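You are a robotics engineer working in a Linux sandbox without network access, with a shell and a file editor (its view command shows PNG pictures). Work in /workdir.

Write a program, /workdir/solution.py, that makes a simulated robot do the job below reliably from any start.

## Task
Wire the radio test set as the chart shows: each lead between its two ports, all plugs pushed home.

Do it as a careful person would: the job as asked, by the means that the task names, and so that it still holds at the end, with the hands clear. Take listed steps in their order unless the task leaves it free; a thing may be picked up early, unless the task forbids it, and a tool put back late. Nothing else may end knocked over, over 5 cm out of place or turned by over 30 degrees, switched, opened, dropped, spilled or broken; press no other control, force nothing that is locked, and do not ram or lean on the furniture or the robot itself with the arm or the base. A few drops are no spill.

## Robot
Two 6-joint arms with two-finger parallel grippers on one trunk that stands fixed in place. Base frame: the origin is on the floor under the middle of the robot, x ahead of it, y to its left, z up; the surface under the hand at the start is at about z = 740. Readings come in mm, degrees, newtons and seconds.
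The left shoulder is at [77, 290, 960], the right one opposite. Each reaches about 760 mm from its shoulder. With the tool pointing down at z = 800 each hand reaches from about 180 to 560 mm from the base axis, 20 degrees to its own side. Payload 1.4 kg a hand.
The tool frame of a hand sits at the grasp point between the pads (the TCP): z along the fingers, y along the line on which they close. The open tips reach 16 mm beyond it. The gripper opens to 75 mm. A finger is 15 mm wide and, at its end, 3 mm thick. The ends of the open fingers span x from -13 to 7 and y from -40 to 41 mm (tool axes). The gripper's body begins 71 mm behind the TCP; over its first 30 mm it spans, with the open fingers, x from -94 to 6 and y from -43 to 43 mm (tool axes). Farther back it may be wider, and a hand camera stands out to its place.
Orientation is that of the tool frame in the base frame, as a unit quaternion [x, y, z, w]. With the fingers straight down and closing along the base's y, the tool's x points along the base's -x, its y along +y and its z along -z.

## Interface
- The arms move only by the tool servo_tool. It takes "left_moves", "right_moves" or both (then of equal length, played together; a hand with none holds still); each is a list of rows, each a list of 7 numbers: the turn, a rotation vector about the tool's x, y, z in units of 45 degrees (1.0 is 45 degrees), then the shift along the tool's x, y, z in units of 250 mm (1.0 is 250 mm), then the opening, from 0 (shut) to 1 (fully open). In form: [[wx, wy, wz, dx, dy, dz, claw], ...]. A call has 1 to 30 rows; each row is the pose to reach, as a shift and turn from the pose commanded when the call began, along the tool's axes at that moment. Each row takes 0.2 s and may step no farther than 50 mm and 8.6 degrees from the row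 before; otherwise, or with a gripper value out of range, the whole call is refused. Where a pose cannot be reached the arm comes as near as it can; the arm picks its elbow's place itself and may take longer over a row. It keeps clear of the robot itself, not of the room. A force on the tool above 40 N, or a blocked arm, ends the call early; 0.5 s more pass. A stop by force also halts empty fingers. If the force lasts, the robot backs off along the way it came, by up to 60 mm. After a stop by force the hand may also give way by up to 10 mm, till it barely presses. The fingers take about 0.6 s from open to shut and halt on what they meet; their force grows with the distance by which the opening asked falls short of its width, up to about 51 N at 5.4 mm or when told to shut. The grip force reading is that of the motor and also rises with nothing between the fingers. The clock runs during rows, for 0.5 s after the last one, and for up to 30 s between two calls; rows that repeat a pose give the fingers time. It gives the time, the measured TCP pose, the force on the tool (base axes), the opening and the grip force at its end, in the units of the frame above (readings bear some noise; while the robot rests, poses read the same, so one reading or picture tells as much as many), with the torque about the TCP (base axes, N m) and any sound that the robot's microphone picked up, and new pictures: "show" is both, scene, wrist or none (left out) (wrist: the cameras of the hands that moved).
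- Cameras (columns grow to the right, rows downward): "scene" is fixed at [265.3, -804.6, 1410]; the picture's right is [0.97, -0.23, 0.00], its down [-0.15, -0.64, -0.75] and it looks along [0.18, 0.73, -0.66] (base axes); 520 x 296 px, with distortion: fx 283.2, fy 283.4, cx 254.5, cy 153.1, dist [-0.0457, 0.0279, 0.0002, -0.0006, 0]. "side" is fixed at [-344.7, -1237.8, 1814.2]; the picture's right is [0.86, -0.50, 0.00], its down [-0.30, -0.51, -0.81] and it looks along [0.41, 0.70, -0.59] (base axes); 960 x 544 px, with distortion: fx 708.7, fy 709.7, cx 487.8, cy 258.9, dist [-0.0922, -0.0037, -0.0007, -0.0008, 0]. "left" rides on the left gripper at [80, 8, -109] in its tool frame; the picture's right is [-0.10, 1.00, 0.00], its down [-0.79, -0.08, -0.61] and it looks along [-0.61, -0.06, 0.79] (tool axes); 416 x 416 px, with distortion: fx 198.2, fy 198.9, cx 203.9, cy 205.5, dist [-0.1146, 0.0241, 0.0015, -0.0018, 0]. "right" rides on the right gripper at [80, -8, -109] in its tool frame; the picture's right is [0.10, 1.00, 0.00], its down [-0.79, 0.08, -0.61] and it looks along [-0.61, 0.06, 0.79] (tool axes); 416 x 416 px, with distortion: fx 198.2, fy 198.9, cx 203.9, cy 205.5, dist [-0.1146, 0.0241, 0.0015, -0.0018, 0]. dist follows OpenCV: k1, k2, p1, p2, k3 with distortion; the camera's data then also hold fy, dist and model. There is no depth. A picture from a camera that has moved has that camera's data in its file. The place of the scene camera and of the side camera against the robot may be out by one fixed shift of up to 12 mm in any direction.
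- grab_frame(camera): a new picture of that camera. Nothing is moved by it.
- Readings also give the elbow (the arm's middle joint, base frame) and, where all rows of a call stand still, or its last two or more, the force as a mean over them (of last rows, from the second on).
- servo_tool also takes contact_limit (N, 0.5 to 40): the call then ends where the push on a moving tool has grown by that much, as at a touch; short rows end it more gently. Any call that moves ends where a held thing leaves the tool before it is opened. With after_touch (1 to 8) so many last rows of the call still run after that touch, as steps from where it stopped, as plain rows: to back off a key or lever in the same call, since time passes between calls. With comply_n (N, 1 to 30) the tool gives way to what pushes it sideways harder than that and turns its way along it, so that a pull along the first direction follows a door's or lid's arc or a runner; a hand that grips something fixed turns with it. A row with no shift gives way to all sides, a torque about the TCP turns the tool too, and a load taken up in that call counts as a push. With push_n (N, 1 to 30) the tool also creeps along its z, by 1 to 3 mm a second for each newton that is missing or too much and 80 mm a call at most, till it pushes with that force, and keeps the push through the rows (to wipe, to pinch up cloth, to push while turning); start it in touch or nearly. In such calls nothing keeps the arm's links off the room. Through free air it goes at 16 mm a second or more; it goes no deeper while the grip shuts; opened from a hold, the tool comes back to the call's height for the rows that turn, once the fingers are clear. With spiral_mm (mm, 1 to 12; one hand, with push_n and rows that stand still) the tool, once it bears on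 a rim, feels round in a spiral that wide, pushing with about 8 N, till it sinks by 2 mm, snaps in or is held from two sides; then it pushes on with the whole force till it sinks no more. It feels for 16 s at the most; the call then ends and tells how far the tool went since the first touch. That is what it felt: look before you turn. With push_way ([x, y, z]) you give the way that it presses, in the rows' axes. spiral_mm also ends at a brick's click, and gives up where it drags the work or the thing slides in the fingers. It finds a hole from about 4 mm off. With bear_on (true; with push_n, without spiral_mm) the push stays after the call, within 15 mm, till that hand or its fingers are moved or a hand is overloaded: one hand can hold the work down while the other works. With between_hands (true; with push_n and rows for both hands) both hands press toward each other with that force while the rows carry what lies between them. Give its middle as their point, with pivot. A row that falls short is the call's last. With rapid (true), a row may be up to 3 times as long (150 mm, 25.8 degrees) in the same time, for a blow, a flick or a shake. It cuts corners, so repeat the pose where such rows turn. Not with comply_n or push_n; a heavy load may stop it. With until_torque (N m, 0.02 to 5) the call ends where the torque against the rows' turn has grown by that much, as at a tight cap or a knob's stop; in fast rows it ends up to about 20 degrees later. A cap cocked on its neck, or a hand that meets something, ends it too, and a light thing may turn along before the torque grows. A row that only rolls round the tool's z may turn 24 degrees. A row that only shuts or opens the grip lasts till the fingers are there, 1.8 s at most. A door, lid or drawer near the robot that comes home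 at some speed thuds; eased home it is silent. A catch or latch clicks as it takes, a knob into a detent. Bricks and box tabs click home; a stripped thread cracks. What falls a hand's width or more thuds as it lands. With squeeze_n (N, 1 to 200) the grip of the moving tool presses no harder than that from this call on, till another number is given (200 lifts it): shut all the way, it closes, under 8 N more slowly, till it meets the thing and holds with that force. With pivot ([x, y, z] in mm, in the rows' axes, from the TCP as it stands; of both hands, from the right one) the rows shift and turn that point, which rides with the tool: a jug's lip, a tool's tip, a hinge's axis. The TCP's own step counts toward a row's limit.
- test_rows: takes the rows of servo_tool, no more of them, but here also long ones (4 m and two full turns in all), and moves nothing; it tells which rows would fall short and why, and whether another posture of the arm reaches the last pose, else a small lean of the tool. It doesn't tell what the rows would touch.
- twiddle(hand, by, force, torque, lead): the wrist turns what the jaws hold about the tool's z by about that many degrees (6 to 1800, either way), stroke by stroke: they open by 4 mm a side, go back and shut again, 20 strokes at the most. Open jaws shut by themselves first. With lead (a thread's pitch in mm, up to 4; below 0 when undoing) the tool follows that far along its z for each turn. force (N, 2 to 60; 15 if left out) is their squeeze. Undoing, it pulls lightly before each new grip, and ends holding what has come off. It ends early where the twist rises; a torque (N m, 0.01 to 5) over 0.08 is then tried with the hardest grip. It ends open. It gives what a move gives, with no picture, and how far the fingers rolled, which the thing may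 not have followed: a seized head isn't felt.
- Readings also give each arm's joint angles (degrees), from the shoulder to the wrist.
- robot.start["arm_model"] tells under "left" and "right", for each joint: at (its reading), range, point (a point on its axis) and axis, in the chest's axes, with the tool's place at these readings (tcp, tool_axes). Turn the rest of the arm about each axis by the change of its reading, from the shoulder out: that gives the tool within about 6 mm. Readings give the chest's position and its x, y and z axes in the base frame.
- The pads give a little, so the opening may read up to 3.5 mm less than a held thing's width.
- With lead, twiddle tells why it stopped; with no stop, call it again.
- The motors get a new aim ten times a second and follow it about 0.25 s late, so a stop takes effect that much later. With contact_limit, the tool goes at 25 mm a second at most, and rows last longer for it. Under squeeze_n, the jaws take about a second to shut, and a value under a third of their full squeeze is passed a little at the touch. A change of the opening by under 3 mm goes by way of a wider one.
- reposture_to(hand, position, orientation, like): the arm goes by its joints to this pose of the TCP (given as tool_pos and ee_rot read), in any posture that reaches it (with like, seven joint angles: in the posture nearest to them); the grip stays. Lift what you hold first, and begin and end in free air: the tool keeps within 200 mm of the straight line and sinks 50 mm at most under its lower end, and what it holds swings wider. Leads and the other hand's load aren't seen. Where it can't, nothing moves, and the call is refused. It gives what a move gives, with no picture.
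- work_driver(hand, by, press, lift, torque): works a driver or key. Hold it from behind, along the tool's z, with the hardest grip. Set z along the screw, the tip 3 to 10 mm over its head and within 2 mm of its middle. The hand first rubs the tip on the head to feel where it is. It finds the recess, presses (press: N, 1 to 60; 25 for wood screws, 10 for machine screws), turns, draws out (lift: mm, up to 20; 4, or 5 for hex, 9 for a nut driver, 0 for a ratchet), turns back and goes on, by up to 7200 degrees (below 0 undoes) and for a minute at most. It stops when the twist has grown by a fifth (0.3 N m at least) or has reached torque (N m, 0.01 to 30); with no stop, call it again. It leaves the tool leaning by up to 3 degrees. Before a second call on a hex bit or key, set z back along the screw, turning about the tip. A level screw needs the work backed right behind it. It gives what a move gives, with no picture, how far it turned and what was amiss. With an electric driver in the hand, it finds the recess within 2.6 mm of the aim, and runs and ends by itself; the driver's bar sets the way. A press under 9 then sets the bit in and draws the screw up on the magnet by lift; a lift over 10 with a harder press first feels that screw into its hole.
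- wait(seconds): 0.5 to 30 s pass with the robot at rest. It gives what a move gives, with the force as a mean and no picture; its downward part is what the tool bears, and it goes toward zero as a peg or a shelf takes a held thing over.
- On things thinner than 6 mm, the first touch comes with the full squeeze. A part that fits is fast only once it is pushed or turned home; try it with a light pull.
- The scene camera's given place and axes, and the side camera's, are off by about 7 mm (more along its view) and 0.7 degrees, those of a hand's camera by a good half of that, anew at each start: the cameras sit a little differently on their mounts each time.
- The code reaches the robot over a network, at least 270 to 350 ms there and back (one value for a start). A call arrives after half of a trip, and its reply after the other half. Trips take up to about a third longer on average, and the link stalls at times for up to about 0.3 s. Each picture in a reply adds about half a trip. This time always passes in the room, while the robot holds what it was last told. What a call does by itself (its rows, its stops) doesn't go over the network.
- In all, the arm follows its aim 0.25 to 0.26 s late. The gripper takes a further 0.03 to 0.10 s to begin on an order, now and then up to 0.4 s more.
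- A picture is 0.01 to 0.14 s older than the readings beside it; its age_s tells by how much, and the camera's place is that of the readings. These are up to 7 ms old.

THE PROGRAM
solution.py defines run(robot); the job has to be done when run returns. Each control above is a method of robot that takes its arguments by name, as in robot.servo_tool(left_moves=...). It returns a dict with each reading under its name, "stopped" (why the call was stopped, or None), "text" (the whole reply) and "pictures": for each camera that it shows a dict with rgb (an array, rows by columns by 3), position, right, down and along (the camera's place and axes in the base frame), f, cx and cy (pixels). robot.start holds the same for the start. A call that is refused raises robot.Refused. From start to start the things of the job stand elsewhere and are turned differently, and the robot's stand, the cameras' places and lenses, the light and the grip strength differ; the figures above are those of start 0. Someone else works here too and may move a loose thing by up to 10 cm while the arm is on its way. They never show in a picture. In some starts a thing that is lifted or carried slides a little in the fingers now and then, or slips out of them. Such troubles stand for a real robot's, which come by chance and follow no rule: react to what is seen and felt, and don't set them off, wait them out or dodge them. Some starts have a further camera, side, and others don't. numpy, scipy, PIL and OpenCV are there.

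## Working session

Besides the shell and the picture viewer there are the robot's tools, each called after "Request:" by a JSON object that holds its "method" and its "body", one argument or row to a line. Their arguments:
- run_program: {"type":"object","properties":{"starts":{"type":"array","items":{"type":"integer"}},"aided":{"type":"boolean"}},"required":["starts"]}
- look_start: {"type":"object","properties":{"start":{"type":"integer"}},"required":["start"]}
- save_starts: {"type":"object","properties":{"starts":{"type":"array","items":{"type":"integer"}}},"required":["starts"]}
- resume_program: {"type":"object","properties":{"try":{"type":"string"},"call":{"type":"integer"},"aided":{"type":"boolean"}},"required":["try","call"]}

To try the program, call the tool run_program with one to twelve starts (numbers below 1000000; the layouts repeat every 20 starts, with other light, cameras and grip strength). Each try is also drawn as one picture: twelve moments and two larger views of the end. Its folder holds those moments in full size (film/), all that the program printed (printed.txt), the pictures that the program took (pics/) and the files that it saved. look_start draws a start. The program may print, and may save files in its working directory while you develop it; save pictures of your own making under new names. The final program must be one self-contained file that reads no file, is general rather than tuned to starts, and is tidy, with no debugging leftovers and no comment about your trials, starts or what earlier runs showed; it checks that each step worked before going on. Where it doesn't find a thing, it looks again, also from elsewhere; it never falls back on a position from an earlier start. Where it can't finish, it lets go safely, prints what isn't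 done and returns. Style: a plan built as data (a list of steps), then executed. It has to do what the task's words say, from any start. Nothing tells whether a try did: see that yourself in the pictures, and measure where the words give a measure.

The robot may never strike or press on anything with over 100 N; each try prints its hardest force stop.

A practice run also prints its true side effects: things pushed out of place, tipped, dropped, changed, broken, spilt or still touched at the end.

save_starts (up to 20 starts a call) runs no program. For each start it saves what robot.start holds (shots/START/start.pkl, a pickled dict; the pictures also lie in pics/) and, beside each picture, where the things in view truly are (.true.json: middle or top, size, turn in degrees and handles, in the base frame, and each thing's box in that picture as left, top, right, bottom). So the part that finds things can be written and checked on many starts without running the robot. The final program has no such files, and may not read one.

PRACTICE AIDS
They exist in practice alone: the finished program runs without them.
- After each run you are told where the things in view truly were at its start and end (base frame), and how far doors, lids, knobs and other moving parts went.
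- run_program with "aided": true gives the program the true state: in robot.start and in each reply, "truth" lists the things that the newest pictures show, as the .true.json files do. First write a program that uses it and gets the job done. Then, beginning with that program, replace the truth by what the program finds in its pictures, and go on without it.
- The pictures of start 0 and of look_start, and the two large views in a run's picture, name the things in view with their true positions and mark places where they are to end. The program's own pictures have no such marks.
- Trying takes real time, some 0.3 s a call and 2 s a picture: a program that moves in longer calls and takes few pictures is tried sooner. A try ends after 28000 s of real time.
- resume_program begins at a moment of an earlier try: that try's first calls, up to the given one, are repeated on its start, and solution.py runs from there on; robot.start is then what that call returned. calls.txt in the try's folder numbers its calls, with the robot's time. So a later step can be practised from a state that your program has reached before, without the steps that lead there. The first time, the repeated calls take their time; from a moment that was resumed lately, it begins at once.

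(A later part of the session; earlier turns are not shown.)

```bash
cd /workdir && cat runs/013_start0/notes.txt | cut -c1-230
```

```text
4 14s l survey left [6, 6, 13] ['analyser', 'switch'] [475. -38.2 -0.7 478.9 282.2 -0.6 0. 0. 0. ] f[-1. 3. 0.]
6 26s l stock {'yellow': [(438, 177, 0), (435, 91, -1), 0], 'red': [(400, 53, -6), (391, -32, -6), 0], 'blue': [(382, 276, -12), (364, 192, -13), 202], 'orange': [0], 'white': [(413, -174, 0), (420, -263, 4), 512], 'black': [(491,
10 41s r survey right [15, 13, 15] ['analyser', 'switch', 'chamber'] [474.8 -37. -0.9 479.5 283.4 -0.7 469.8 -357. -0.9] f[-2. -3. 0.]
12 50s r stock {'yellow': [(438, 177, 0), (435, 91, -1), 0], 'red': [(400, 53, -6), (391, -32, -6), 0], 'blue': [(382, 276, -12), (364, 192, -13), 202], 'orange': [(359, -384, 32), (405, -458, 31), 0], 'white': [(413, -174, 0), (4
== connect red ('analyser', 'TX')
13 55s r locate 9 [0.83, 0.77] [(397, 55, -6), (388, -30, -6)] f[-4. -4. 0.]
13 30s l grip left ('work',) 0 work 0 False False f[-2. -2. -1.]
15 65s l hover 11 0.63 [-1. 0.5 -0.3 1.8 0.5 0.2] f[-1. 2. 2.]
17 70s l down [0.2 0.4 0.4] f[-0. -1. 1.] [('red', 402, 60, 747, -6, 90)]
18 71s l shut 14.4 f[-0. -0. 2.] [('red', 402, 59, 747, -6, 90)]
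19 76s l in hand 0.22 [-0.3 0. 0.2 0. 0. 0. ] [0.3 0.2 0.3 -0.1 0. -0. ] f[-2. -0. 2.] [('red', 444, 291, 771, 0, 99)]
19 76s l standoff 3 [-13.2 1.8 3.4] f[-2. -0. 2.] [('red', 444, 291, 771, 0, 99)]
20 78s l ready [-3.2 0.6 5.7] f[-1. 0. 1.] [('red', 454, 289, 773, 0, 99)]
21 82s l probe [2.7 0.7 -0.1] f[-9. 0. 6.] [('red', 460, 290, 768, 0, 97)]
22 86s l push snap 10.6 [1.7 0.1 -2. -0.3 0.3 -0.2] f[-1. -0. 0.] [('red', 465, 290, 770, 0, 90)]
== connect red ('switch', 'A')
25 93s l locate 6 [0.84] [(380, 15, -69)] f[-4. 4. -0.]
25 93s l grip left ('work',) 0 work 0 False False f[-4. 4. -0.]
26 98s l hover 5 0.43 [0.6 1.3 -0.4 5.3 1.4 1.5] f[0. -1. 1.]
28 103s l down [1.7 1. 0.6] f[-1. 1. 1.] [('red', 382, 13, 747, -67, 90)]
29 104s l shut 14.4 f[-1. 1. 2.] [('red', 382, 13, 747, -67, 89)]
30 109s l in hand 0.22 [-1.9 0. -0.6 0. 0. 0. ] [-0. -1.3 -2.6 0.5 1.1 0.4] f[-2. 1. 1.] [('red', 442, 44, 771, -2, 97)]
30 109s l standoff 9 [-16.2 -3.9 4.1] f[-2. 1. 1.] [('red', 442, 44, 771, -2, 97)]
31 112s l ready [-3.8 0.7 3.7] f[-2. 2. 1.] [('red', 455, 48, 771, 0, 97)]
32 115s l probe [1.5 0.6 1.2] f[-8. 2. 4.] [('red', 459, 48, 768, -1, 95)]
33 119s l push snap 11.5 [1. 1.1 -2.4 -0.5 0.2 0.3] f[-2. -1. 3.] [('red', 465, 48, 771, -1, 88)]
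== connect yellow ('switch', 'LAN')
36 126s l locate 9 [0.75, 0.72] [(435, 180, 1), (432, 93, -2)] f[-4. 2. -0.]
36 126s l grip left ('work',) 0 work 0 False False f[-4. 2. -0.]
37 130s l hover 9 0.59 [2.4 0.3 -0.2 0.3 1.3 -0.4] f[1. 0. 2.]
39 135s l down [0.9 -2.4 0.1] f[-3. 1. 3.] [('yel', 436, 98, 747, -1, 90)]
40 136s l shut 14.6 f[-3. 1. 3.] [('yel', 437, 95, 747, -3, 90)]
41 139s l in hand 0.39 [-2.2 0. -0.5 0. 0. 0. ] [1.5 0. 0. 0.5 -0.1 -0.2] f[-2. 1. 1.] [('yel', 440, 97, 774, -1, 94)]
41 139s l standoff 6 [-12.8 -2.4 4.1] f[-2. 1. 1.] [('yel', 440, 97, 774, -1, 94)]
44 144s l ready [-3.6 0.3 5.2] f[0. 0. 0.] [('yel', 450, 100, 774, -1, 94)]
45 148s l probe [1.8 -2.3 -1.9] f[-5. 1. 2.] [('yel', 455, 97, 768, -2, 92)]
46 152s l push 11.9 [9.1 0.8 -4.8 0.2 2.4 0.7] f[-0. -1. -1.] [('yel', 454, 98, 760, -2, 87)]
47 155s l in hand 0.4 [-2.2 0. -0.5 0. 0. 0. ] [1.5 -0. 0. 0.1 -0.2 -0.2] f[2. -1. -2.] [('yel', 441, 100, 773, -1, 94)]
47 155s l standoff 4 [-10.6 -0.2 3.3] f[2. -1. -2.] [('yel', 441, 100, 773, -1, 94)]
50 160s l ready [-4.3 0.1 5.8] f[2. -1. -2.] [('yel', 448, 100, 775, 0, 94)]
51 164s l probe [6. 0.6 -0.3] f[-4. 1. 2.] [('yel', 457, 100, 770, -1, 91)]
52 168s l push snap 7.7 [-1.6 0.3 2. 0.2 -0.5 -0.6] f[4. -2. -3.] [('yel', 467, 100, 770, 0, 89)]
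== connect yellow ('analyser', 'LAN')
55 175s l locate 11 [0.71, 0.69] [(434, 179, -2)] f[-4. 1. -1.]
55 175s l grip left ('work',) 0 work 0 False False f[-4. 1. -1.]
56 179s l hover 8 0.57 [3.2 -0. -0.4 0.4 1.1 -1. ] f[0. 0. 2.]
59 185s l down [2.3 -0.3 0.4] f[-1. 1. 2.] [('yel', 438, 184, 747, -1, 90)]
60 186s l shut 14.6 f[-2. 1. 3.] [('yel', 439, 183, 747, -3, 91)]
61 191s l in hand 0.5 [-2.9 0. -0.6 0. 0. 0. ] [0.5 0.1 0.1 -0.4 -1. -0. ] f[-2. -0. 1.] [('yel', 442, 345, 775, 0, 95)]
61 191s l standoff 2 [-9.9 1.5 6.5] f[-2. -0. 1.] [('yel', 442, 345, 775, 0, 95)]
64 196s l ready [-4.2 -1.6 5.2] f[-0. -1. -2.] [('yel', 447, 342, 774, -1, 93)]
65 199s l probe [6.4 1.2 0.3] f[-4. 0. 3.] [('yel', 458, 345, 769, -1, 92)]
66 203s l push snap 7.4 [-1.6 0.6 1.5 -0.5 -0.5 0.2] f[8. 0. -8.] [('yel', 467, 345, 770, 0, 89)]
== connect orange ('switch', 'C')
70 213s r locate 4 [0.71, 0.69] [(406, -457, 30), (360, -384, 31)] f[-0. -1. 2.]
70 213s r grip right ('work',) 0 work 0 False False f[-0. -1. 2.]
71 216s r hover 5 0.66 [-0.5 -0.5 -0.3 -0.3 1.9 0.5] f[0. 0. 2.]
74 222s r down [0.2 1. -1. ] f[-0. -1. 2.] [('ora', 369, -376, 747, 32, 90)]
75 224s r shut 14.4 f[-1. -0. 2.] [('ora', 369, -375, 747, 33, 90)]
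76 230s r in hand 0.19 [-0.5 0. 0.9 0. 0. 0. ] [0.7 0.2 -2.1 -0.6 0.7 0.4] f[-2. -1. 2.] [('ora', 441, -54, 774, 1, 98)]
76 230s r standoff 8 [-16.2 2.8 7.1] f[-2. -1. 2.] [('ora', 441, -54, 774, 1, 98)]
79 235s r ready [-3.7 -0.3 4.7] f[0. -1. -2.] [('ora', 453, -57, 771, 0, 98)]
80 238s r probe [1.9 -0.1 0.5] f[-8. -3. 5.] [('ora', 459, -57, 768, 1, 97)]
81 243s r push snap 11.1 [0.8 -0.5 -1.9 0.3 0.1 -0.6] f[-0. 1. 1.] [('ora', 465, -56, 770, 0, 89)]
== connect orange ('chamber', 'MAIN')
84 251s r locate 6 [0.5] [] f[-3. 2. -1.]
85 255s r locate 9 [0.67] [(370, -345, -62)] f[-0. 0. 1.]
86 259s r locate 4 [0.6] [(371, -346, -63)] f[-0. -0. 1.]
86 259s r grip right ('work',) 0 work 0 False False f[-0. -0. 1.]
87 264s r hover 4 0.47 [-0.8 0.6 -0.6 -2.8 1.9 0.5] f[-2. -1. 1.]
89 268s r down [0.4 0.6 -0.3] f[-0. 0. 1.] [('ora', 376, -348, 747, -62, 90)]
90 270s r shut 14.4 f[-0. 0. 2.] [('ora', 375, -348, 747, -62, 89)]
91 274s r in hand 0.22 [-0.9 0. 0.8 0. 0. 0. ] [0.3 0.2 -1.9 0.6 0.7 -0.1] f[-1. 1. 2.] [('ora', 442, -294, 772, 0, 97)]
91 274s r standoff 4 [-14.5 1.2 4.6] f[-1. 1. 2.] [('ora', 442, -294, 772, 0, 97)]
92 277s r ready [-2. -0.3 6.7] f[-1. 1. 1.] [('ora', 455, -296, 773, 0, 98)]
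93 280s r probe [3. -0.7 0.6] f[-9. 0. 7.] [('ora', 459, -295, 768, 0, 97)]
94 284s r push snap 10.3 [1. -0.2 -1.9 -0.2 -0.2 0. ] f[0. 0. -0.] [('ora', 465, -295, 770, 0, 90)]
== connect blue ('switch', 'B')
98 295s l locate 5 [0.79, 0.53] [(361, 195, -12), (379, 279, -11)] f[-3. 2. 0.]
98 295s l grip left ('body 0', 4, 0, 0) 44 work 786 True (307, 141, -1) f[-3. 2. 0.]
99 298s l hover 5 0.78 [-0. 0.3 -0.2 0.3 1.9 -0.7] f[0. -0. 1.]
101 302s l down [0.3 0.1 1.3] f[0. 0. 1.] [('blu', 364, 197, 747, -12, 90)]
102 303s l down [-0.5 -0.6 -0.9] f[-0. -0. 1.] [('blu', 364, 197, 747, -12, 90)]
103 305s l shut 14.6 f[-0. -0. 1.] [('blu', 364, 197, 747, -12, 90)]
107 314s l locate 6 [0.91, 0.88] [(339, 156, -18), (379, 280, -7)] f[7. 5. -6.]
107 314s l grip left ('work',) 0 work 0 False False f[7. 5. -6.]
108 318s l hover 10 0.33 [-3.3 1.8 -0.1 -3.4 1. -7.4] f[1. 0. 2.]
111 324s l down [2.5 -0.7 3.8] f[-1. -0. 4.] [('blu', 345, 156, 747, -17, 90)]
112 326s l down [3.3 -0.4 2.3] f[-0. 0. 4.] [('blu', 346, 157, 747, -16, 90)]
113 328s l down [2.2 -1.9 0. ] f[-1. 1. 3.] [('blu', 346, 156, 747, -17, 90)]
114 329s l shut 14.8 f[-1. 1. 3.] [('blu', 344, 155, 747, -16, 90)]
115 334s l in hand 0.11 [-1.9 0. 1. 0. 0. 0. ] [0. -0.1 -1.4 -0.3 0.4 0.1] f[-2. 2. 1.] [('blu', 448, 3, 770, 3, 98)]
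115 334s l standoff 7 [-13.1 6.2 4.4] f[-2. 2. 1.] [('blu', 448, 3, 770, 3, 98)]
118 339s l ready [-5.3 1.8 3.1] f[-1. 0. 0.] [('blu', 456, -1, 769, 3, 100)]
119 342s l probe [-2.1 0.8 -4.6] f[-7. 4. 4.] [('blu', 457, -2, 764, 1, 107)]
120 344s l probe [1.9 -0.4 -7.8] f[-8. 4. 3.] [('blu', 459, -4, 763, -9, 111)]
121 347s l in hand 0.23 [-1.9 0. 1. 0. 0. 0. ] [-1.8 0.9 -3.7 29.7 0.9 0.6] f[2. -2. -2.] [('blu', 453, -5, 773, 4, 87)]
121 347s l standoff 6 [-11.6 -0.9 7.1] f[2. -2. -2.] [('blu', 453, -5, 773, 4, 87)]
124 352s l ready [-6.9 -2.7 4.6] f[-3. -0. -1.] [('blu', 457, -6, 771, 6, 86)]
125 356s l probe [-2.9 0.7 -1.6] f[-12. 4. 6.] [('blu', 461, -4, 769, -4, 94)]
126 360s l push snap 15.5 [5.7 2.1 -5.8 0. 2.2 1.5] f[-2. -1. 1.] [('blu', 465, -4, 769, -4, 93)]
== connect blue ('analyser', 'RX')
129 367s l locate 2 [0.88] [(364, 252, 68)] f[-3. 0. 0.]
129 367s l grip left ('body 0', 18, 0, 0) 41 work 209 False (364, 252, 34) f[-3. 0. 0.]
130 372s l hover 2 0.91 [-1.3 -0.1 -0.3 0.9 1.6 -1.9] f[0. 0. 1.]
134 380s l down [-0.1 -1.3 0.5] f[0. 0. 2.] [('yel', 353, 212, 748, 75, 90), ('blu', 362, 262, 747, 68, 90)]
135 382s l shut 14.4 f[-1. 0. 2.] [('yel', 354, 211, 748, 74, 90), ('blu', 364, 261, 747, 66, 90)]
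139 391s l locate 5 [0.9] [(363, 252, 65)] f[-3. -0. 0.]
139 391s l grip left ('body 0', 4, 0, 0) 44 work 204 False (309, 216, 32) f[-3. -0. 0.]
140 396s l hover 2 0.91 [-1.1 -0.3 -0.2 0.3 1.4 -1.8] f[-0. -0. 1.]
142 400s l down [-0.7 0. -0.5] f[-0. 1. 1.] [('yel', 349, 212, 747, 73, 90), ('blu', 361, 262, 747, 64, 90)]
143 402s l shut 14.6 f[-0. 1. 2.] [('yel', 349, 212, 747, 73, 90), ('blu', 362, 262, 747, 63, 91)]
147 412s l locate 5 [0.92] [(308, 217, 73)] f[-0. 0. -2.]
147 412s l grip left ('body 0', 33, 0, 0) 46 work 0 False (308, 217, 36) f[-0. 0. -2.]
148 416s l hover 3 0.86 [-2.4 -0.3 -0.7 1.4 2.6 -1.6] f[-2. 2. 0.]
150 421s l down [2.1 1.5 -0.8] f[0. 0. 1.] [('blu', 307, 226, 747, 73, 90)]
151 422s l shut 14.4 f[0. -0. 2.] [('blu', 306, 227, 747, 72, 90)]
155 436s l locate 3 [0.91] [(309, 218, 75)] f[-2. 0. 0.]
155 436s l grip left ('body -7', 18, 0, 0) 48 work 0 False (309, 218, 37) f[-2. 0. 0.]
156 441s l hover 3 0.89 [-1.9 -0.4 -0.7 -0.5 3.9 -1.3] f[-2. 1. 0.]
158 446s l down [-0.5 -0.3 0.1] f[0. 0. 1.] [('blu', 307, 228, 747, 75, 90)]
159 447s l shut 14.4 f[-1. 1. 3.] [('blu', 307, 228, 747, 75, 90)]
163 457s l locate 3 [0.92] [(305, 219, 78)] f[-3. 1. -0.]
163 457s l grip left ('body 7', 18, 0, 0) 48 work 0 False (305, 183, -1) f[-3. 1. -0.]
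164 462s l hover 4 0.89 [-2.3 -0.3 -0.5 0.3 3.6 -2.2] f[-0. 1. 1.]
166 466s l down [-0.3 -0.1 -0.6] f[0. 0. 2.] [('blu', 303, 229, 747, 77, 90)]
167 468s l shut 14.4 f[-0. 1. 2.] [('blu', 303, 229, 747, 77, 90)]
171 479s l locate 5 [0.91] [(306, 179, 54)] f[-2. 0. 0.]
171 479s l grip left ('work',) 0 work 0 False False f[-2. 0. 0.]
172 483s l hover 0 0.69 [-4.1 -0.1 -0.9 -3.1 2.2 -1.1] f[-1. 2. 0.]
174 487s l down [0.1 -0.7 0.2] f[0. 0. 1.] [('blu', 307, 188, 747, 54, 90)]
175 488s l shut 14.4 f[0. 1. 2.] [('blu', 308, 188, 747, 53, 90)]
176 493s l in hand 0.14 [-0.4 0. 0.3 0. 0. 0. ] [0.1 -0. -1.2 0.3 0.1 -0.1] f[-1. -0. 1.] [('blu', 448, 232, 772, -1, 99)]
176 493s l standoff 3 [-13.2 -2.5 6.1] f[-1. -0. 1.] [('blu', 448, 232, 772, -1, 99)]
177 495s l ready [-5. 0.5 3.4] f[-2. -0. 1.] [('blu', 457, 235, 769, -1, 98)]
178 499s l probe [-0.4 0.3 0.5] f[-12. 1. 8.] [('blu', 460, 235, 767, -1, 99)]
179 503s l push 13.3 [7.3 0.2 -5.7 -0.1 1.8 0.4] f[-1. -0. 1.] [('blu', 461, 235, 766, -1, 102)]
180 506s l in hand 0.33 [-0.4 0. 0.3 0. 0. 0. ] [0.6 0.5 3.7 0. -1.1 -0.4] f[1. 0. -2.] [('blu', 447, 236, 776, -1, 113)]
180 506s l standoff 3 [-13.4 1.2 5.5] f[1. 0. -2.] [('blu', 447, 236, 776, -1, 113)]
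182 510s l ready [-4.4 -0.3 4.9] f[-1. -0. -2.] [('blu', 455, 235, 775, -1, 113)]
183 513s l probe [-0.9 0.6 -6.6] f[-6. -0. 2.] [('blu', 459, 235, 764, -2, 109)]
184 515s l probe [0.7 0.4 -7.2] f[-12. 1. 7.] [('blu', 460, 235, 764, -2, 109)]
185 519s l push 13.2 [8.8 0.6 -3.7 0.1 1.9 0.6] f[-2. 0. 0.] [('blu', 460, 235, 764, -2, 110)]
186 522s l in hand 0.34 [-0.4 0. 0.3 0. 0. 0. ] [0.6 0.3 5.7 -0.1 -0.6 -0.2] f[1. 1. -2.] [('blu', 447, 236, 777, -3, 121)]
186 522s l standoff 3 [-12.2 1.6 5.2] f[1. 1. -2.] [('blu', 447, 236, 777, -3, 121)]
188 526s l ready [-4.4 2.6 5.7] f[-2. 0. 1.] [('blu', 454, 237, 778, -3, 121)]
189 530s l probe [-0.6 3.1 -6.7] f[-6. 0. 2.] [('blu', 458, 237, 766, -3, 118)]
190 532s l probe [1.7 0.9 -11.5] f[-10. -0. 5.] [('blu', 460, 235, 762, -4, 117)]
191 535s l in hand 0.34 [-0.4 0. 0.3 0. 0. 0. ] [0.5 0.3 5.8 -1. -0.8 -0.1] f[2. 0. -3.] [('blu', 447, 235, 777, -3, 121)]
191 535s l standoff 3 [-12.4 0.1 4.9] f[2. 0. -3.] [('blu', 447, 235, 777, -3, 121)]
192 537s l ready [-3.9 -2.2 6.9] f[-2. 1. 1.] [('blu', 455, 233, 779, -3, 121)]
193 541s l probe [-0.6 -2.9 -8. ] f[-5. 0. 2.] [('blu', 458, 232, 765, -3, 118)]
194 543s l probe [1.7 0.5 -11. ] f[-9. 0. 5.] [('blu', 460, 235, 762, -3, 116)]
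195 546s l in hand 0.34 [-0.4 0. 0.3 0. 0. 0. ] [0.4 0.3 5.6 -1.5 -0.7 -0.1] f[1. 0. -2.] [('blu', 446, 237, 775, -3, 120)]
195 546s l standoff 3 [-12.8 2.1 3.3] f[1. 0. -2.] [('blu', 446, 237, 775, -3, 120)]
197 549s l ready [-3.8 -0.6 10.3] f[1. -1. -2.] [('blu', 455, 235, 782, -3, 121)]
198 553s l probe [0.1 0.8 -7.7] f[-5. -0. 2.] [('blu', 458, 235, 765, -4, 116)]
199 555s l probe [1.4 0.6 -10.7] f[-8. 0. 2.] [('blu', 459, 235, 762, -4, 115)]
200 558s l in hand 0.35 [-0.4 0. 0.3 0. 0. 0. ] [0.5 0.4 5.5 -0.1 -0.9 -0.1] f[1. 0. -3.] [('blu', 446, 236, 777, -4, 120)]
200 558s l standoff 3 [-13.2 0.6 4.7] f[1. 0. -3.] [('blu', 446, 236, 777, -4, 120)]
202 562s l ready [-3.6 4.7 6.9] f[1. -1. -2.] [('blu', 455, 239, 778, -4, 120)]
203 566s l probe [-0.9 5.1 -7. ] f[-6. -0. 2.] [('blu', 457, 239, 766, -4, 116)]
204 568s l probe [-0.9 5.1 -12.4] f[-8. -0. 3.] [('blu', 457, 239, 760, -4, 115)]
205 570s l in hand 0.34 [-0.4 0. 0.3 0. 0. 0. ] [0.3 0.4 5.4 -0.1 -0.5 0.2] f[2. 0. -2.] [('blu', 445, 237, 777, -3, 120)]
205 570s l standoff 3 [-13.6 2.7 4.9] f[2. 0. -2.] [('blu', 445, 237, 777, -3, 120)]
206 573s l ready [-3.8 -4.6 8.2] f[-2. 1. 1.] [('blu', 455, 230, 780, -4, 120)]
207 576s l probe [-0.8 -5.8 -6.5] f[-6. 0. 3.] [('blu', 457, 229, 766, -4, 117)]
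208 578s l probe [-0.7 -4. -12.2] f[-8. -0. 3.] [('blu', 457, 230, 760, -4, 116)]
213 591s l locate 6 [0.91] [(409, 231, 33)] f[-3. 0. 0.]
213 591s l grip left ('body 0', 48, 0, 0) 51 work 0 False (409, 213, -1) f[-3. 0. 0.]
214 595s l hover 0 0.87 [-0.5 -0.1 -0.2 0.5 0.5 -0. ] f[0. -0. 1.]
217 601s l down [1.7 -0.4 1.3] f[-0. -1. 1.] [('blu', 410, 239, 747, 34, 90)]
218 602s l down [1.6 0.3 0.5] f[-0. 0. 2.] [('blu', 410, 239, 747, 34, 90)]
219 604s l shut 14.4 f[-0. 1. 3.] [('blu', 411, 238, 747, 34, 90)]
223 614s l locate 7 [0.92, 0.78] [(409, 210, 25)] f[-3. 0. -1.]
223 614s l grip left ('body 7', 33, 0, 0) 53 work 0 False (409, 210, -1) f[-3. 0. -1.]
224 618s l hover 4 0.9 [-0.2 0.3 -0.3 -0.1 0.7 -0.5] f[0. -0. 2.]
226 622s l down [-1.4 0.4 -0.1] f[-1. -1. 4.] [('blu', 410, 217, 747, 25, 90)]
227 624s l shut 14.4 f[-1. -0. 3.] [('blu', 411, 216, 747, 24, 90)]
== connect white ('switch', 'D')
232 638s r locate 6 [0.92, 0.92] [(409, -170, 4), (416, -255, 5)] f[-3. -2. 0.]
232 638s r grip right ('cable 1', 33, 0, 0) 87 work 133 False (409, -152, -1) f[-3. -2. 0.]
233 642s r hover 7 0.89 [0.5 0. 0.4 2.1 -0.6 -0.9] f[2. 0. -1.]
235 646s r down [-3.1 -1.6 -2. ] f[-1. 0. 4.]
236 648s r down [-2.8 -1.5 -1.9] f[-5. -1. 5.]
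237 649s r down [-2.8 -1.5 -2. ] f[-6. -2. 8.]
238 650s r shut 3.0 f[-5. -2. 6.]
242 660s r locate 5 [0.92, 0.9] [(409, -154, 3), (416, -255, 4)] f[-3. -1. 0.]
242 660s r grip right ('cable 1', 18, 0, 0) 82 work 151 False (409, -136, -1) f[-3. -1. 0.]
243 664s r hover 5 0.9 [0.8 0.2 -0.1 0.3 -0.3 -0.5] f[3. 0. -1.]
245 668s r down [-2.1 -0.3 -1.8] f[0. -0. 3.]
246 670s r down [-1.8 -0.3 -1.8] f[-1. -0. 5.]
247 671s r down [-1.9 -0.4 -2. ] f[-1. -0. 6.]
248 673s r shut 2.9 f[-1. -0. 6.]
252 682s r locate 5 [0.93, 0.9, 0.39] [(408, -138, 4), (417, -255, 0)] f[-3. -1. 0.]
252 682s r grip right ('cable 0', 33, 0, 0) 81 work 156 False (408, -120, -1) f[-3. -1. 0.]
253 686s r hover 5 0.87 [0.6 0.2 0.3 0.9 0.5 -0.9] f[2. 1. -1.]
256 692s r down [-3.2 -1.9 -2. ] f[-1. -1. 3.]
257 694s r down [-3. -1.6 -1.9] f[-4. -2. 4.]
258 695s r down [-2.9 -1.8 -2. ] f[-5. -3. 6.]
259 697s r shut 3.0 f[-3. -2. 4.]
263 706s r locate 5 [0.92, 0.86, 0.42, 0.42] [(408, -122, 3), (418, -254, -6)] f[-3. -1. 0.]
263 706s r grip right ('work',) 73 work 73 False False f[-3. -1. 0.]
264 709s r hover 7 0.84 [0.1 -0. 0.8 -0.6 1.3 0.5] f[0. -0. 1.]
267 715s r down [-0.5 -1.1 -1. ] f[-1. -0. 3.] [('whi', 415, -117, 747, 3, 89)]
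268 717s r shut 14.4 f[-0. 0. 2.] [('whi', 416, -116, 747, 3, 90)]
269 720s r in hand 0.2 [-1. 0. 0.8 0. 0. 0. ] [0.6 0.4 4.9 -0.5 -0.1 -0.1] f[-2. -1. 2.] [('whi', 441, -106, 771, 0, 98)]
269 720s r standoff 4 [-16.6 3. 2. ] f[-2. -1. 2.] [('whi', 441, -106, 771, 0, 98)]
270 722s r ready [-2.9 -0.4 4.3] f[-2. -1. 1.] [('whi', 455, -109, 773, -1, 99)]
271 726s r probe [1.8 -0.3 -0.7] f[-8. -1. 5.] [('whi', 459, -108, 768, 0, 97)]
272 730s r push snap 11.3 [1.5 -0.6 -1.8 0.1 0.6 -0.3] f[-0. 0. -0.] [('whi', 465, -108, 770, 0, 91)]
== connect white ('chamber', 'AUX')
275 737s r locate 10 [0.91] [(419, -255, -18)] f[-3. -0. -0.]
275 737s r grip right ('work',) 95 work 95 False False f[-3. -0. -0.]
276 741s r hover 7 0.77 [-1.5 0.2 0.8 0.7 0.3 0.6] f[0. -1. 2.]
278 745s r down [0.6 -0.7 -0.3] f[0. 1. 2.] [('whi', 427, -252, 747, -17, 90)]
279 747s r shut 14.4 f[0. 1. 2.] [('whi', 428, -250, 748, -14, 89)]
280 751s r in hand 0.01 [-0.5 0. 0.8 0. 0. 0. ] [-0. 0.2 -0.4 30. -0. -0. ] f[-1. 0. 2.] [('whi', 445, -354, 776, -4, 97)]
280 751s r standoff 2 [-12.8 -4.5 3.7] f[-1. 0. 2.] [('whi', 445, -354, 776, -4, 97)]
283 756s r ready [-3.1 1.1 6.4] f[-0. 1. -2.] [('whi', 455, -349, 778, -3, 97)]
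284 760s r probe [0.4 -0.6 -3.6] f[-7. 0. 3.] [('whi', 458, -350, 769, -2, 94)]
285 762s r probe [2.5 -0.3 -3.8] f[-11. -0. 7.] [('whi', 460, -350, 769, -2, 94)]
286 766s r push snap 11.3 [4. -0.3 -1.9 0.1 0.7 0.2] f[-2. 0. 2.] [('whi', 465, -350, 770, 0, 89)]
== connect black ('switch', 'DC')
289 772s r locate 9 [0.73, 0.41] [(476, -221, -61)] f[-4. -1. -1.]
289 772s r grip right ('cable 2', 48, 0, 0) 98 work 246 False (404, -203, -1) f[-4. -1. -1.]
290 778s r hover 2 0.38 [-2.4 1. 0.5 -10.6 1.6 -2.7] f[-2. -2. 1.]
292 782s r down [0.4 -0.2 -0.3] f[-1. 1. 3.]
293 784s r shut 2.1 f[-1. 1. 3.]
297 795s r locate 7 [0.84, 0.37] [(401, -211, -8)] f[-3. -0. 0.]
297 795s r grip right ('work',) 0 work 0 False False f[-3. -0. 0.]
298 798s r hover 7 0.85 [1.2 0.4 -0.1 1.2 1.4 0.8] f[0. -0. 2.]
302 806s r down [-0.7 -1.5 -0.8] f[0. -0. 2.]
303 807s r shut 14.6 f[1. -0. 2.]
304 811s r in hand 0.8 [0.3 0. 0.7 0. 0. 0. ] [1.5 0.2 -1.6 -1. 4.2 -0.1] f[-2. -0. 2.]
304 811s r standoff 3 [-12.6 1.6 0.2] f[-2. -0. 2.]
307 816s r ready [-3.9 -0.7 4.7] f[-0. -1. -1.]
308 820s r probe [4.2 2.1 -0.3] f[-3. -0. 2.]
309 824s r push snap 10.5 [-0.1 0.1 1.3 -0.2 -0. -0.1] f[4. 1. -4.]
== connect black ('chamber', 'DC')
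312 831s r locate 5 [0.38] [] f[-3. 1. -0.]
313 834s r locate 6 [0.62, 0.62, 0.58, 0.58, 0.56, 0.39] [(598, -210, 179)] f[-3. -2. 0.]
314 838s r locate 0 [] [] f[-3. -0. 0.]
315 843s r locate 3 [] [] f[-0. -1. 1.]
316 847s r locate 4 [] [] f[-2. -1. 0.]
317 851s r locate 4 [] [] f[-3. 3. 0.]
318 855s r locate 0 [0.38] [(249, -668, 168)] f[2. -1. -0.]
318 855s r grip right ('cable 1', 33, 180, 0) 107 work 68 False (321, -596, 84) f[2. -1. -0.]
319 870s r hover 2 0.32 [-8.6 0.2 0.1 1.9 1.2 11. ] f[-1. 3. 1.]
323 877s r down [1.6 0.5 -1.2] f[0. -0. 1.]
324 878s r down [1.2 0.1 -1.3] f[-1. 2. 1.]
325 880s r down [1.1 -0.1 -1.4] f[-0. 2. 1.]
326 882s r shut 0.0 f[-0. 2. 1.]
329 888s r locate 4 [0.46] [] f[-2. 3. 0.]
330 893s r locate 5 [0.69, 0.62] [(451, -266, -19)] f[-4. -0. -1.]
331 896s r locate 8 [0.68, 0.47] [(460, -270, -36)] f[-4. -1. -1.]
331 896s r grip right ('cable 0', 48, 0, 0) 86 work 7 False (406, -252, -1) f[-4. -1. -1.]
332 902s r hover 7 0.45 [-7.6 -1.2 0.4 1.3 1.2 15.5] f[-2. 0. 2.]
334 906s r down [0.8 -0.2 5.2] f[-10. -0. 15.]
337 914s r locate 8 [0.7, 0.66, 0.51] [(451, -266, -17)] f[-4. -0. -1.]
337 914s r grip right ('work',) 0 work 0 False False f[-4. -0. -1.]
338 919s r hover 4 0.32 [3.2 -0.1 0.4 -0.2 2. -0.4] f[-2. 0. 2.]
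340 923s r down [2. -1.9 0.4] f[-2. -1. 2.] [('ora', 465, -295, 770, 0, 90)]
341 925s r shut 14.6 f[-2. -1. 2.] [('ora', 465, -295, 770, 0, 90)]
342 929s r in hand 0.76 [-2.5 0. -0.7 0. 0. 0. ] [2. -0. 0.7 -1.1 3.9 -0. ] f[-2. 0. 2.]
342 929s r standoff 0 [-13.4 -2.7 2.9] f[-2. 0. 2.]
345 934s r ready [-3.8 1.6 6.1] f[1. 0. -2.]
346 938s r probe [5.1 0.5 -1.6] f[-4. 1. 2.]
347 942s r push snap 9.8 [-0. 1. 0.7 0.1 -0.2 0.4] f[4. -1. -3.]
== inspect
351 952s l seat yellow ('analyser', 'LAN') 0.0 [0. -0. 0. 0. 0. -0.] f[-4. 0. -1.]
351 952s l seat red ('analyser', 'TX') 0.87 [-3.4 -1.6 0.1 42.7 2. 3.3] f[-4. 0. -1.]
351 952s l seat blue ('analyser', 'RX') -0.0 [-0.2 -0. -0. 30. 0. -0. ] f[-4. 0. -1.]
352 956s l seat yellow ('switch', 'LAN') 0.61 [-0.9 -0.9 -0.6 3.8 0.7 2.1] f[-1. 0. 1.]
352 956s l seat red ('switch', 'A') 0.84 [-4.3 -0.3 -0. 1.5 0.2 -0. ] f[-1. 0. 1.]
352 956s l seat blue ('switch', 'B') 0.89 [-3.3 0.6 -0.4 28.3 -1.1 -2.1] f[-1. 0. 1.]
354 966s r seat orange ('switch', 'C') 0.78 [-2.4 -0.6 -0.2 -1.3 -0.7 0.2] f[-3. -2. 0.]
354 966s r seat white ('switch', 'D') 0.75 [-3.2 -0.6 0.3 2.3 -0.5 0.3] f[-3. -2. 0.]
354 966s r seat black ('switch', 'DC') 0.8 [-1.8 -0. 0. -3.4 -0.6 -0.5] f[-3. -2. 0.]
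355 970s r seat orange ('chamber', 'MAIN') 0.69 [-2.3 -0.2 -0.1 25.7 0.2 -0.6] f[-3. 1. -1.]
355 970s r seat white ('chamber', 'AUX') 0.89 [-2.4 0. 0.3 31. -0.3 0. ] f[-3. 1. -1.]
355 970s r seat black ('chamber', 'DC') 0.68 [-1. 0.1 0.1 -2.9 -0.7 -0.9] f[-3. 1. -1.]
== park left
== park right
```

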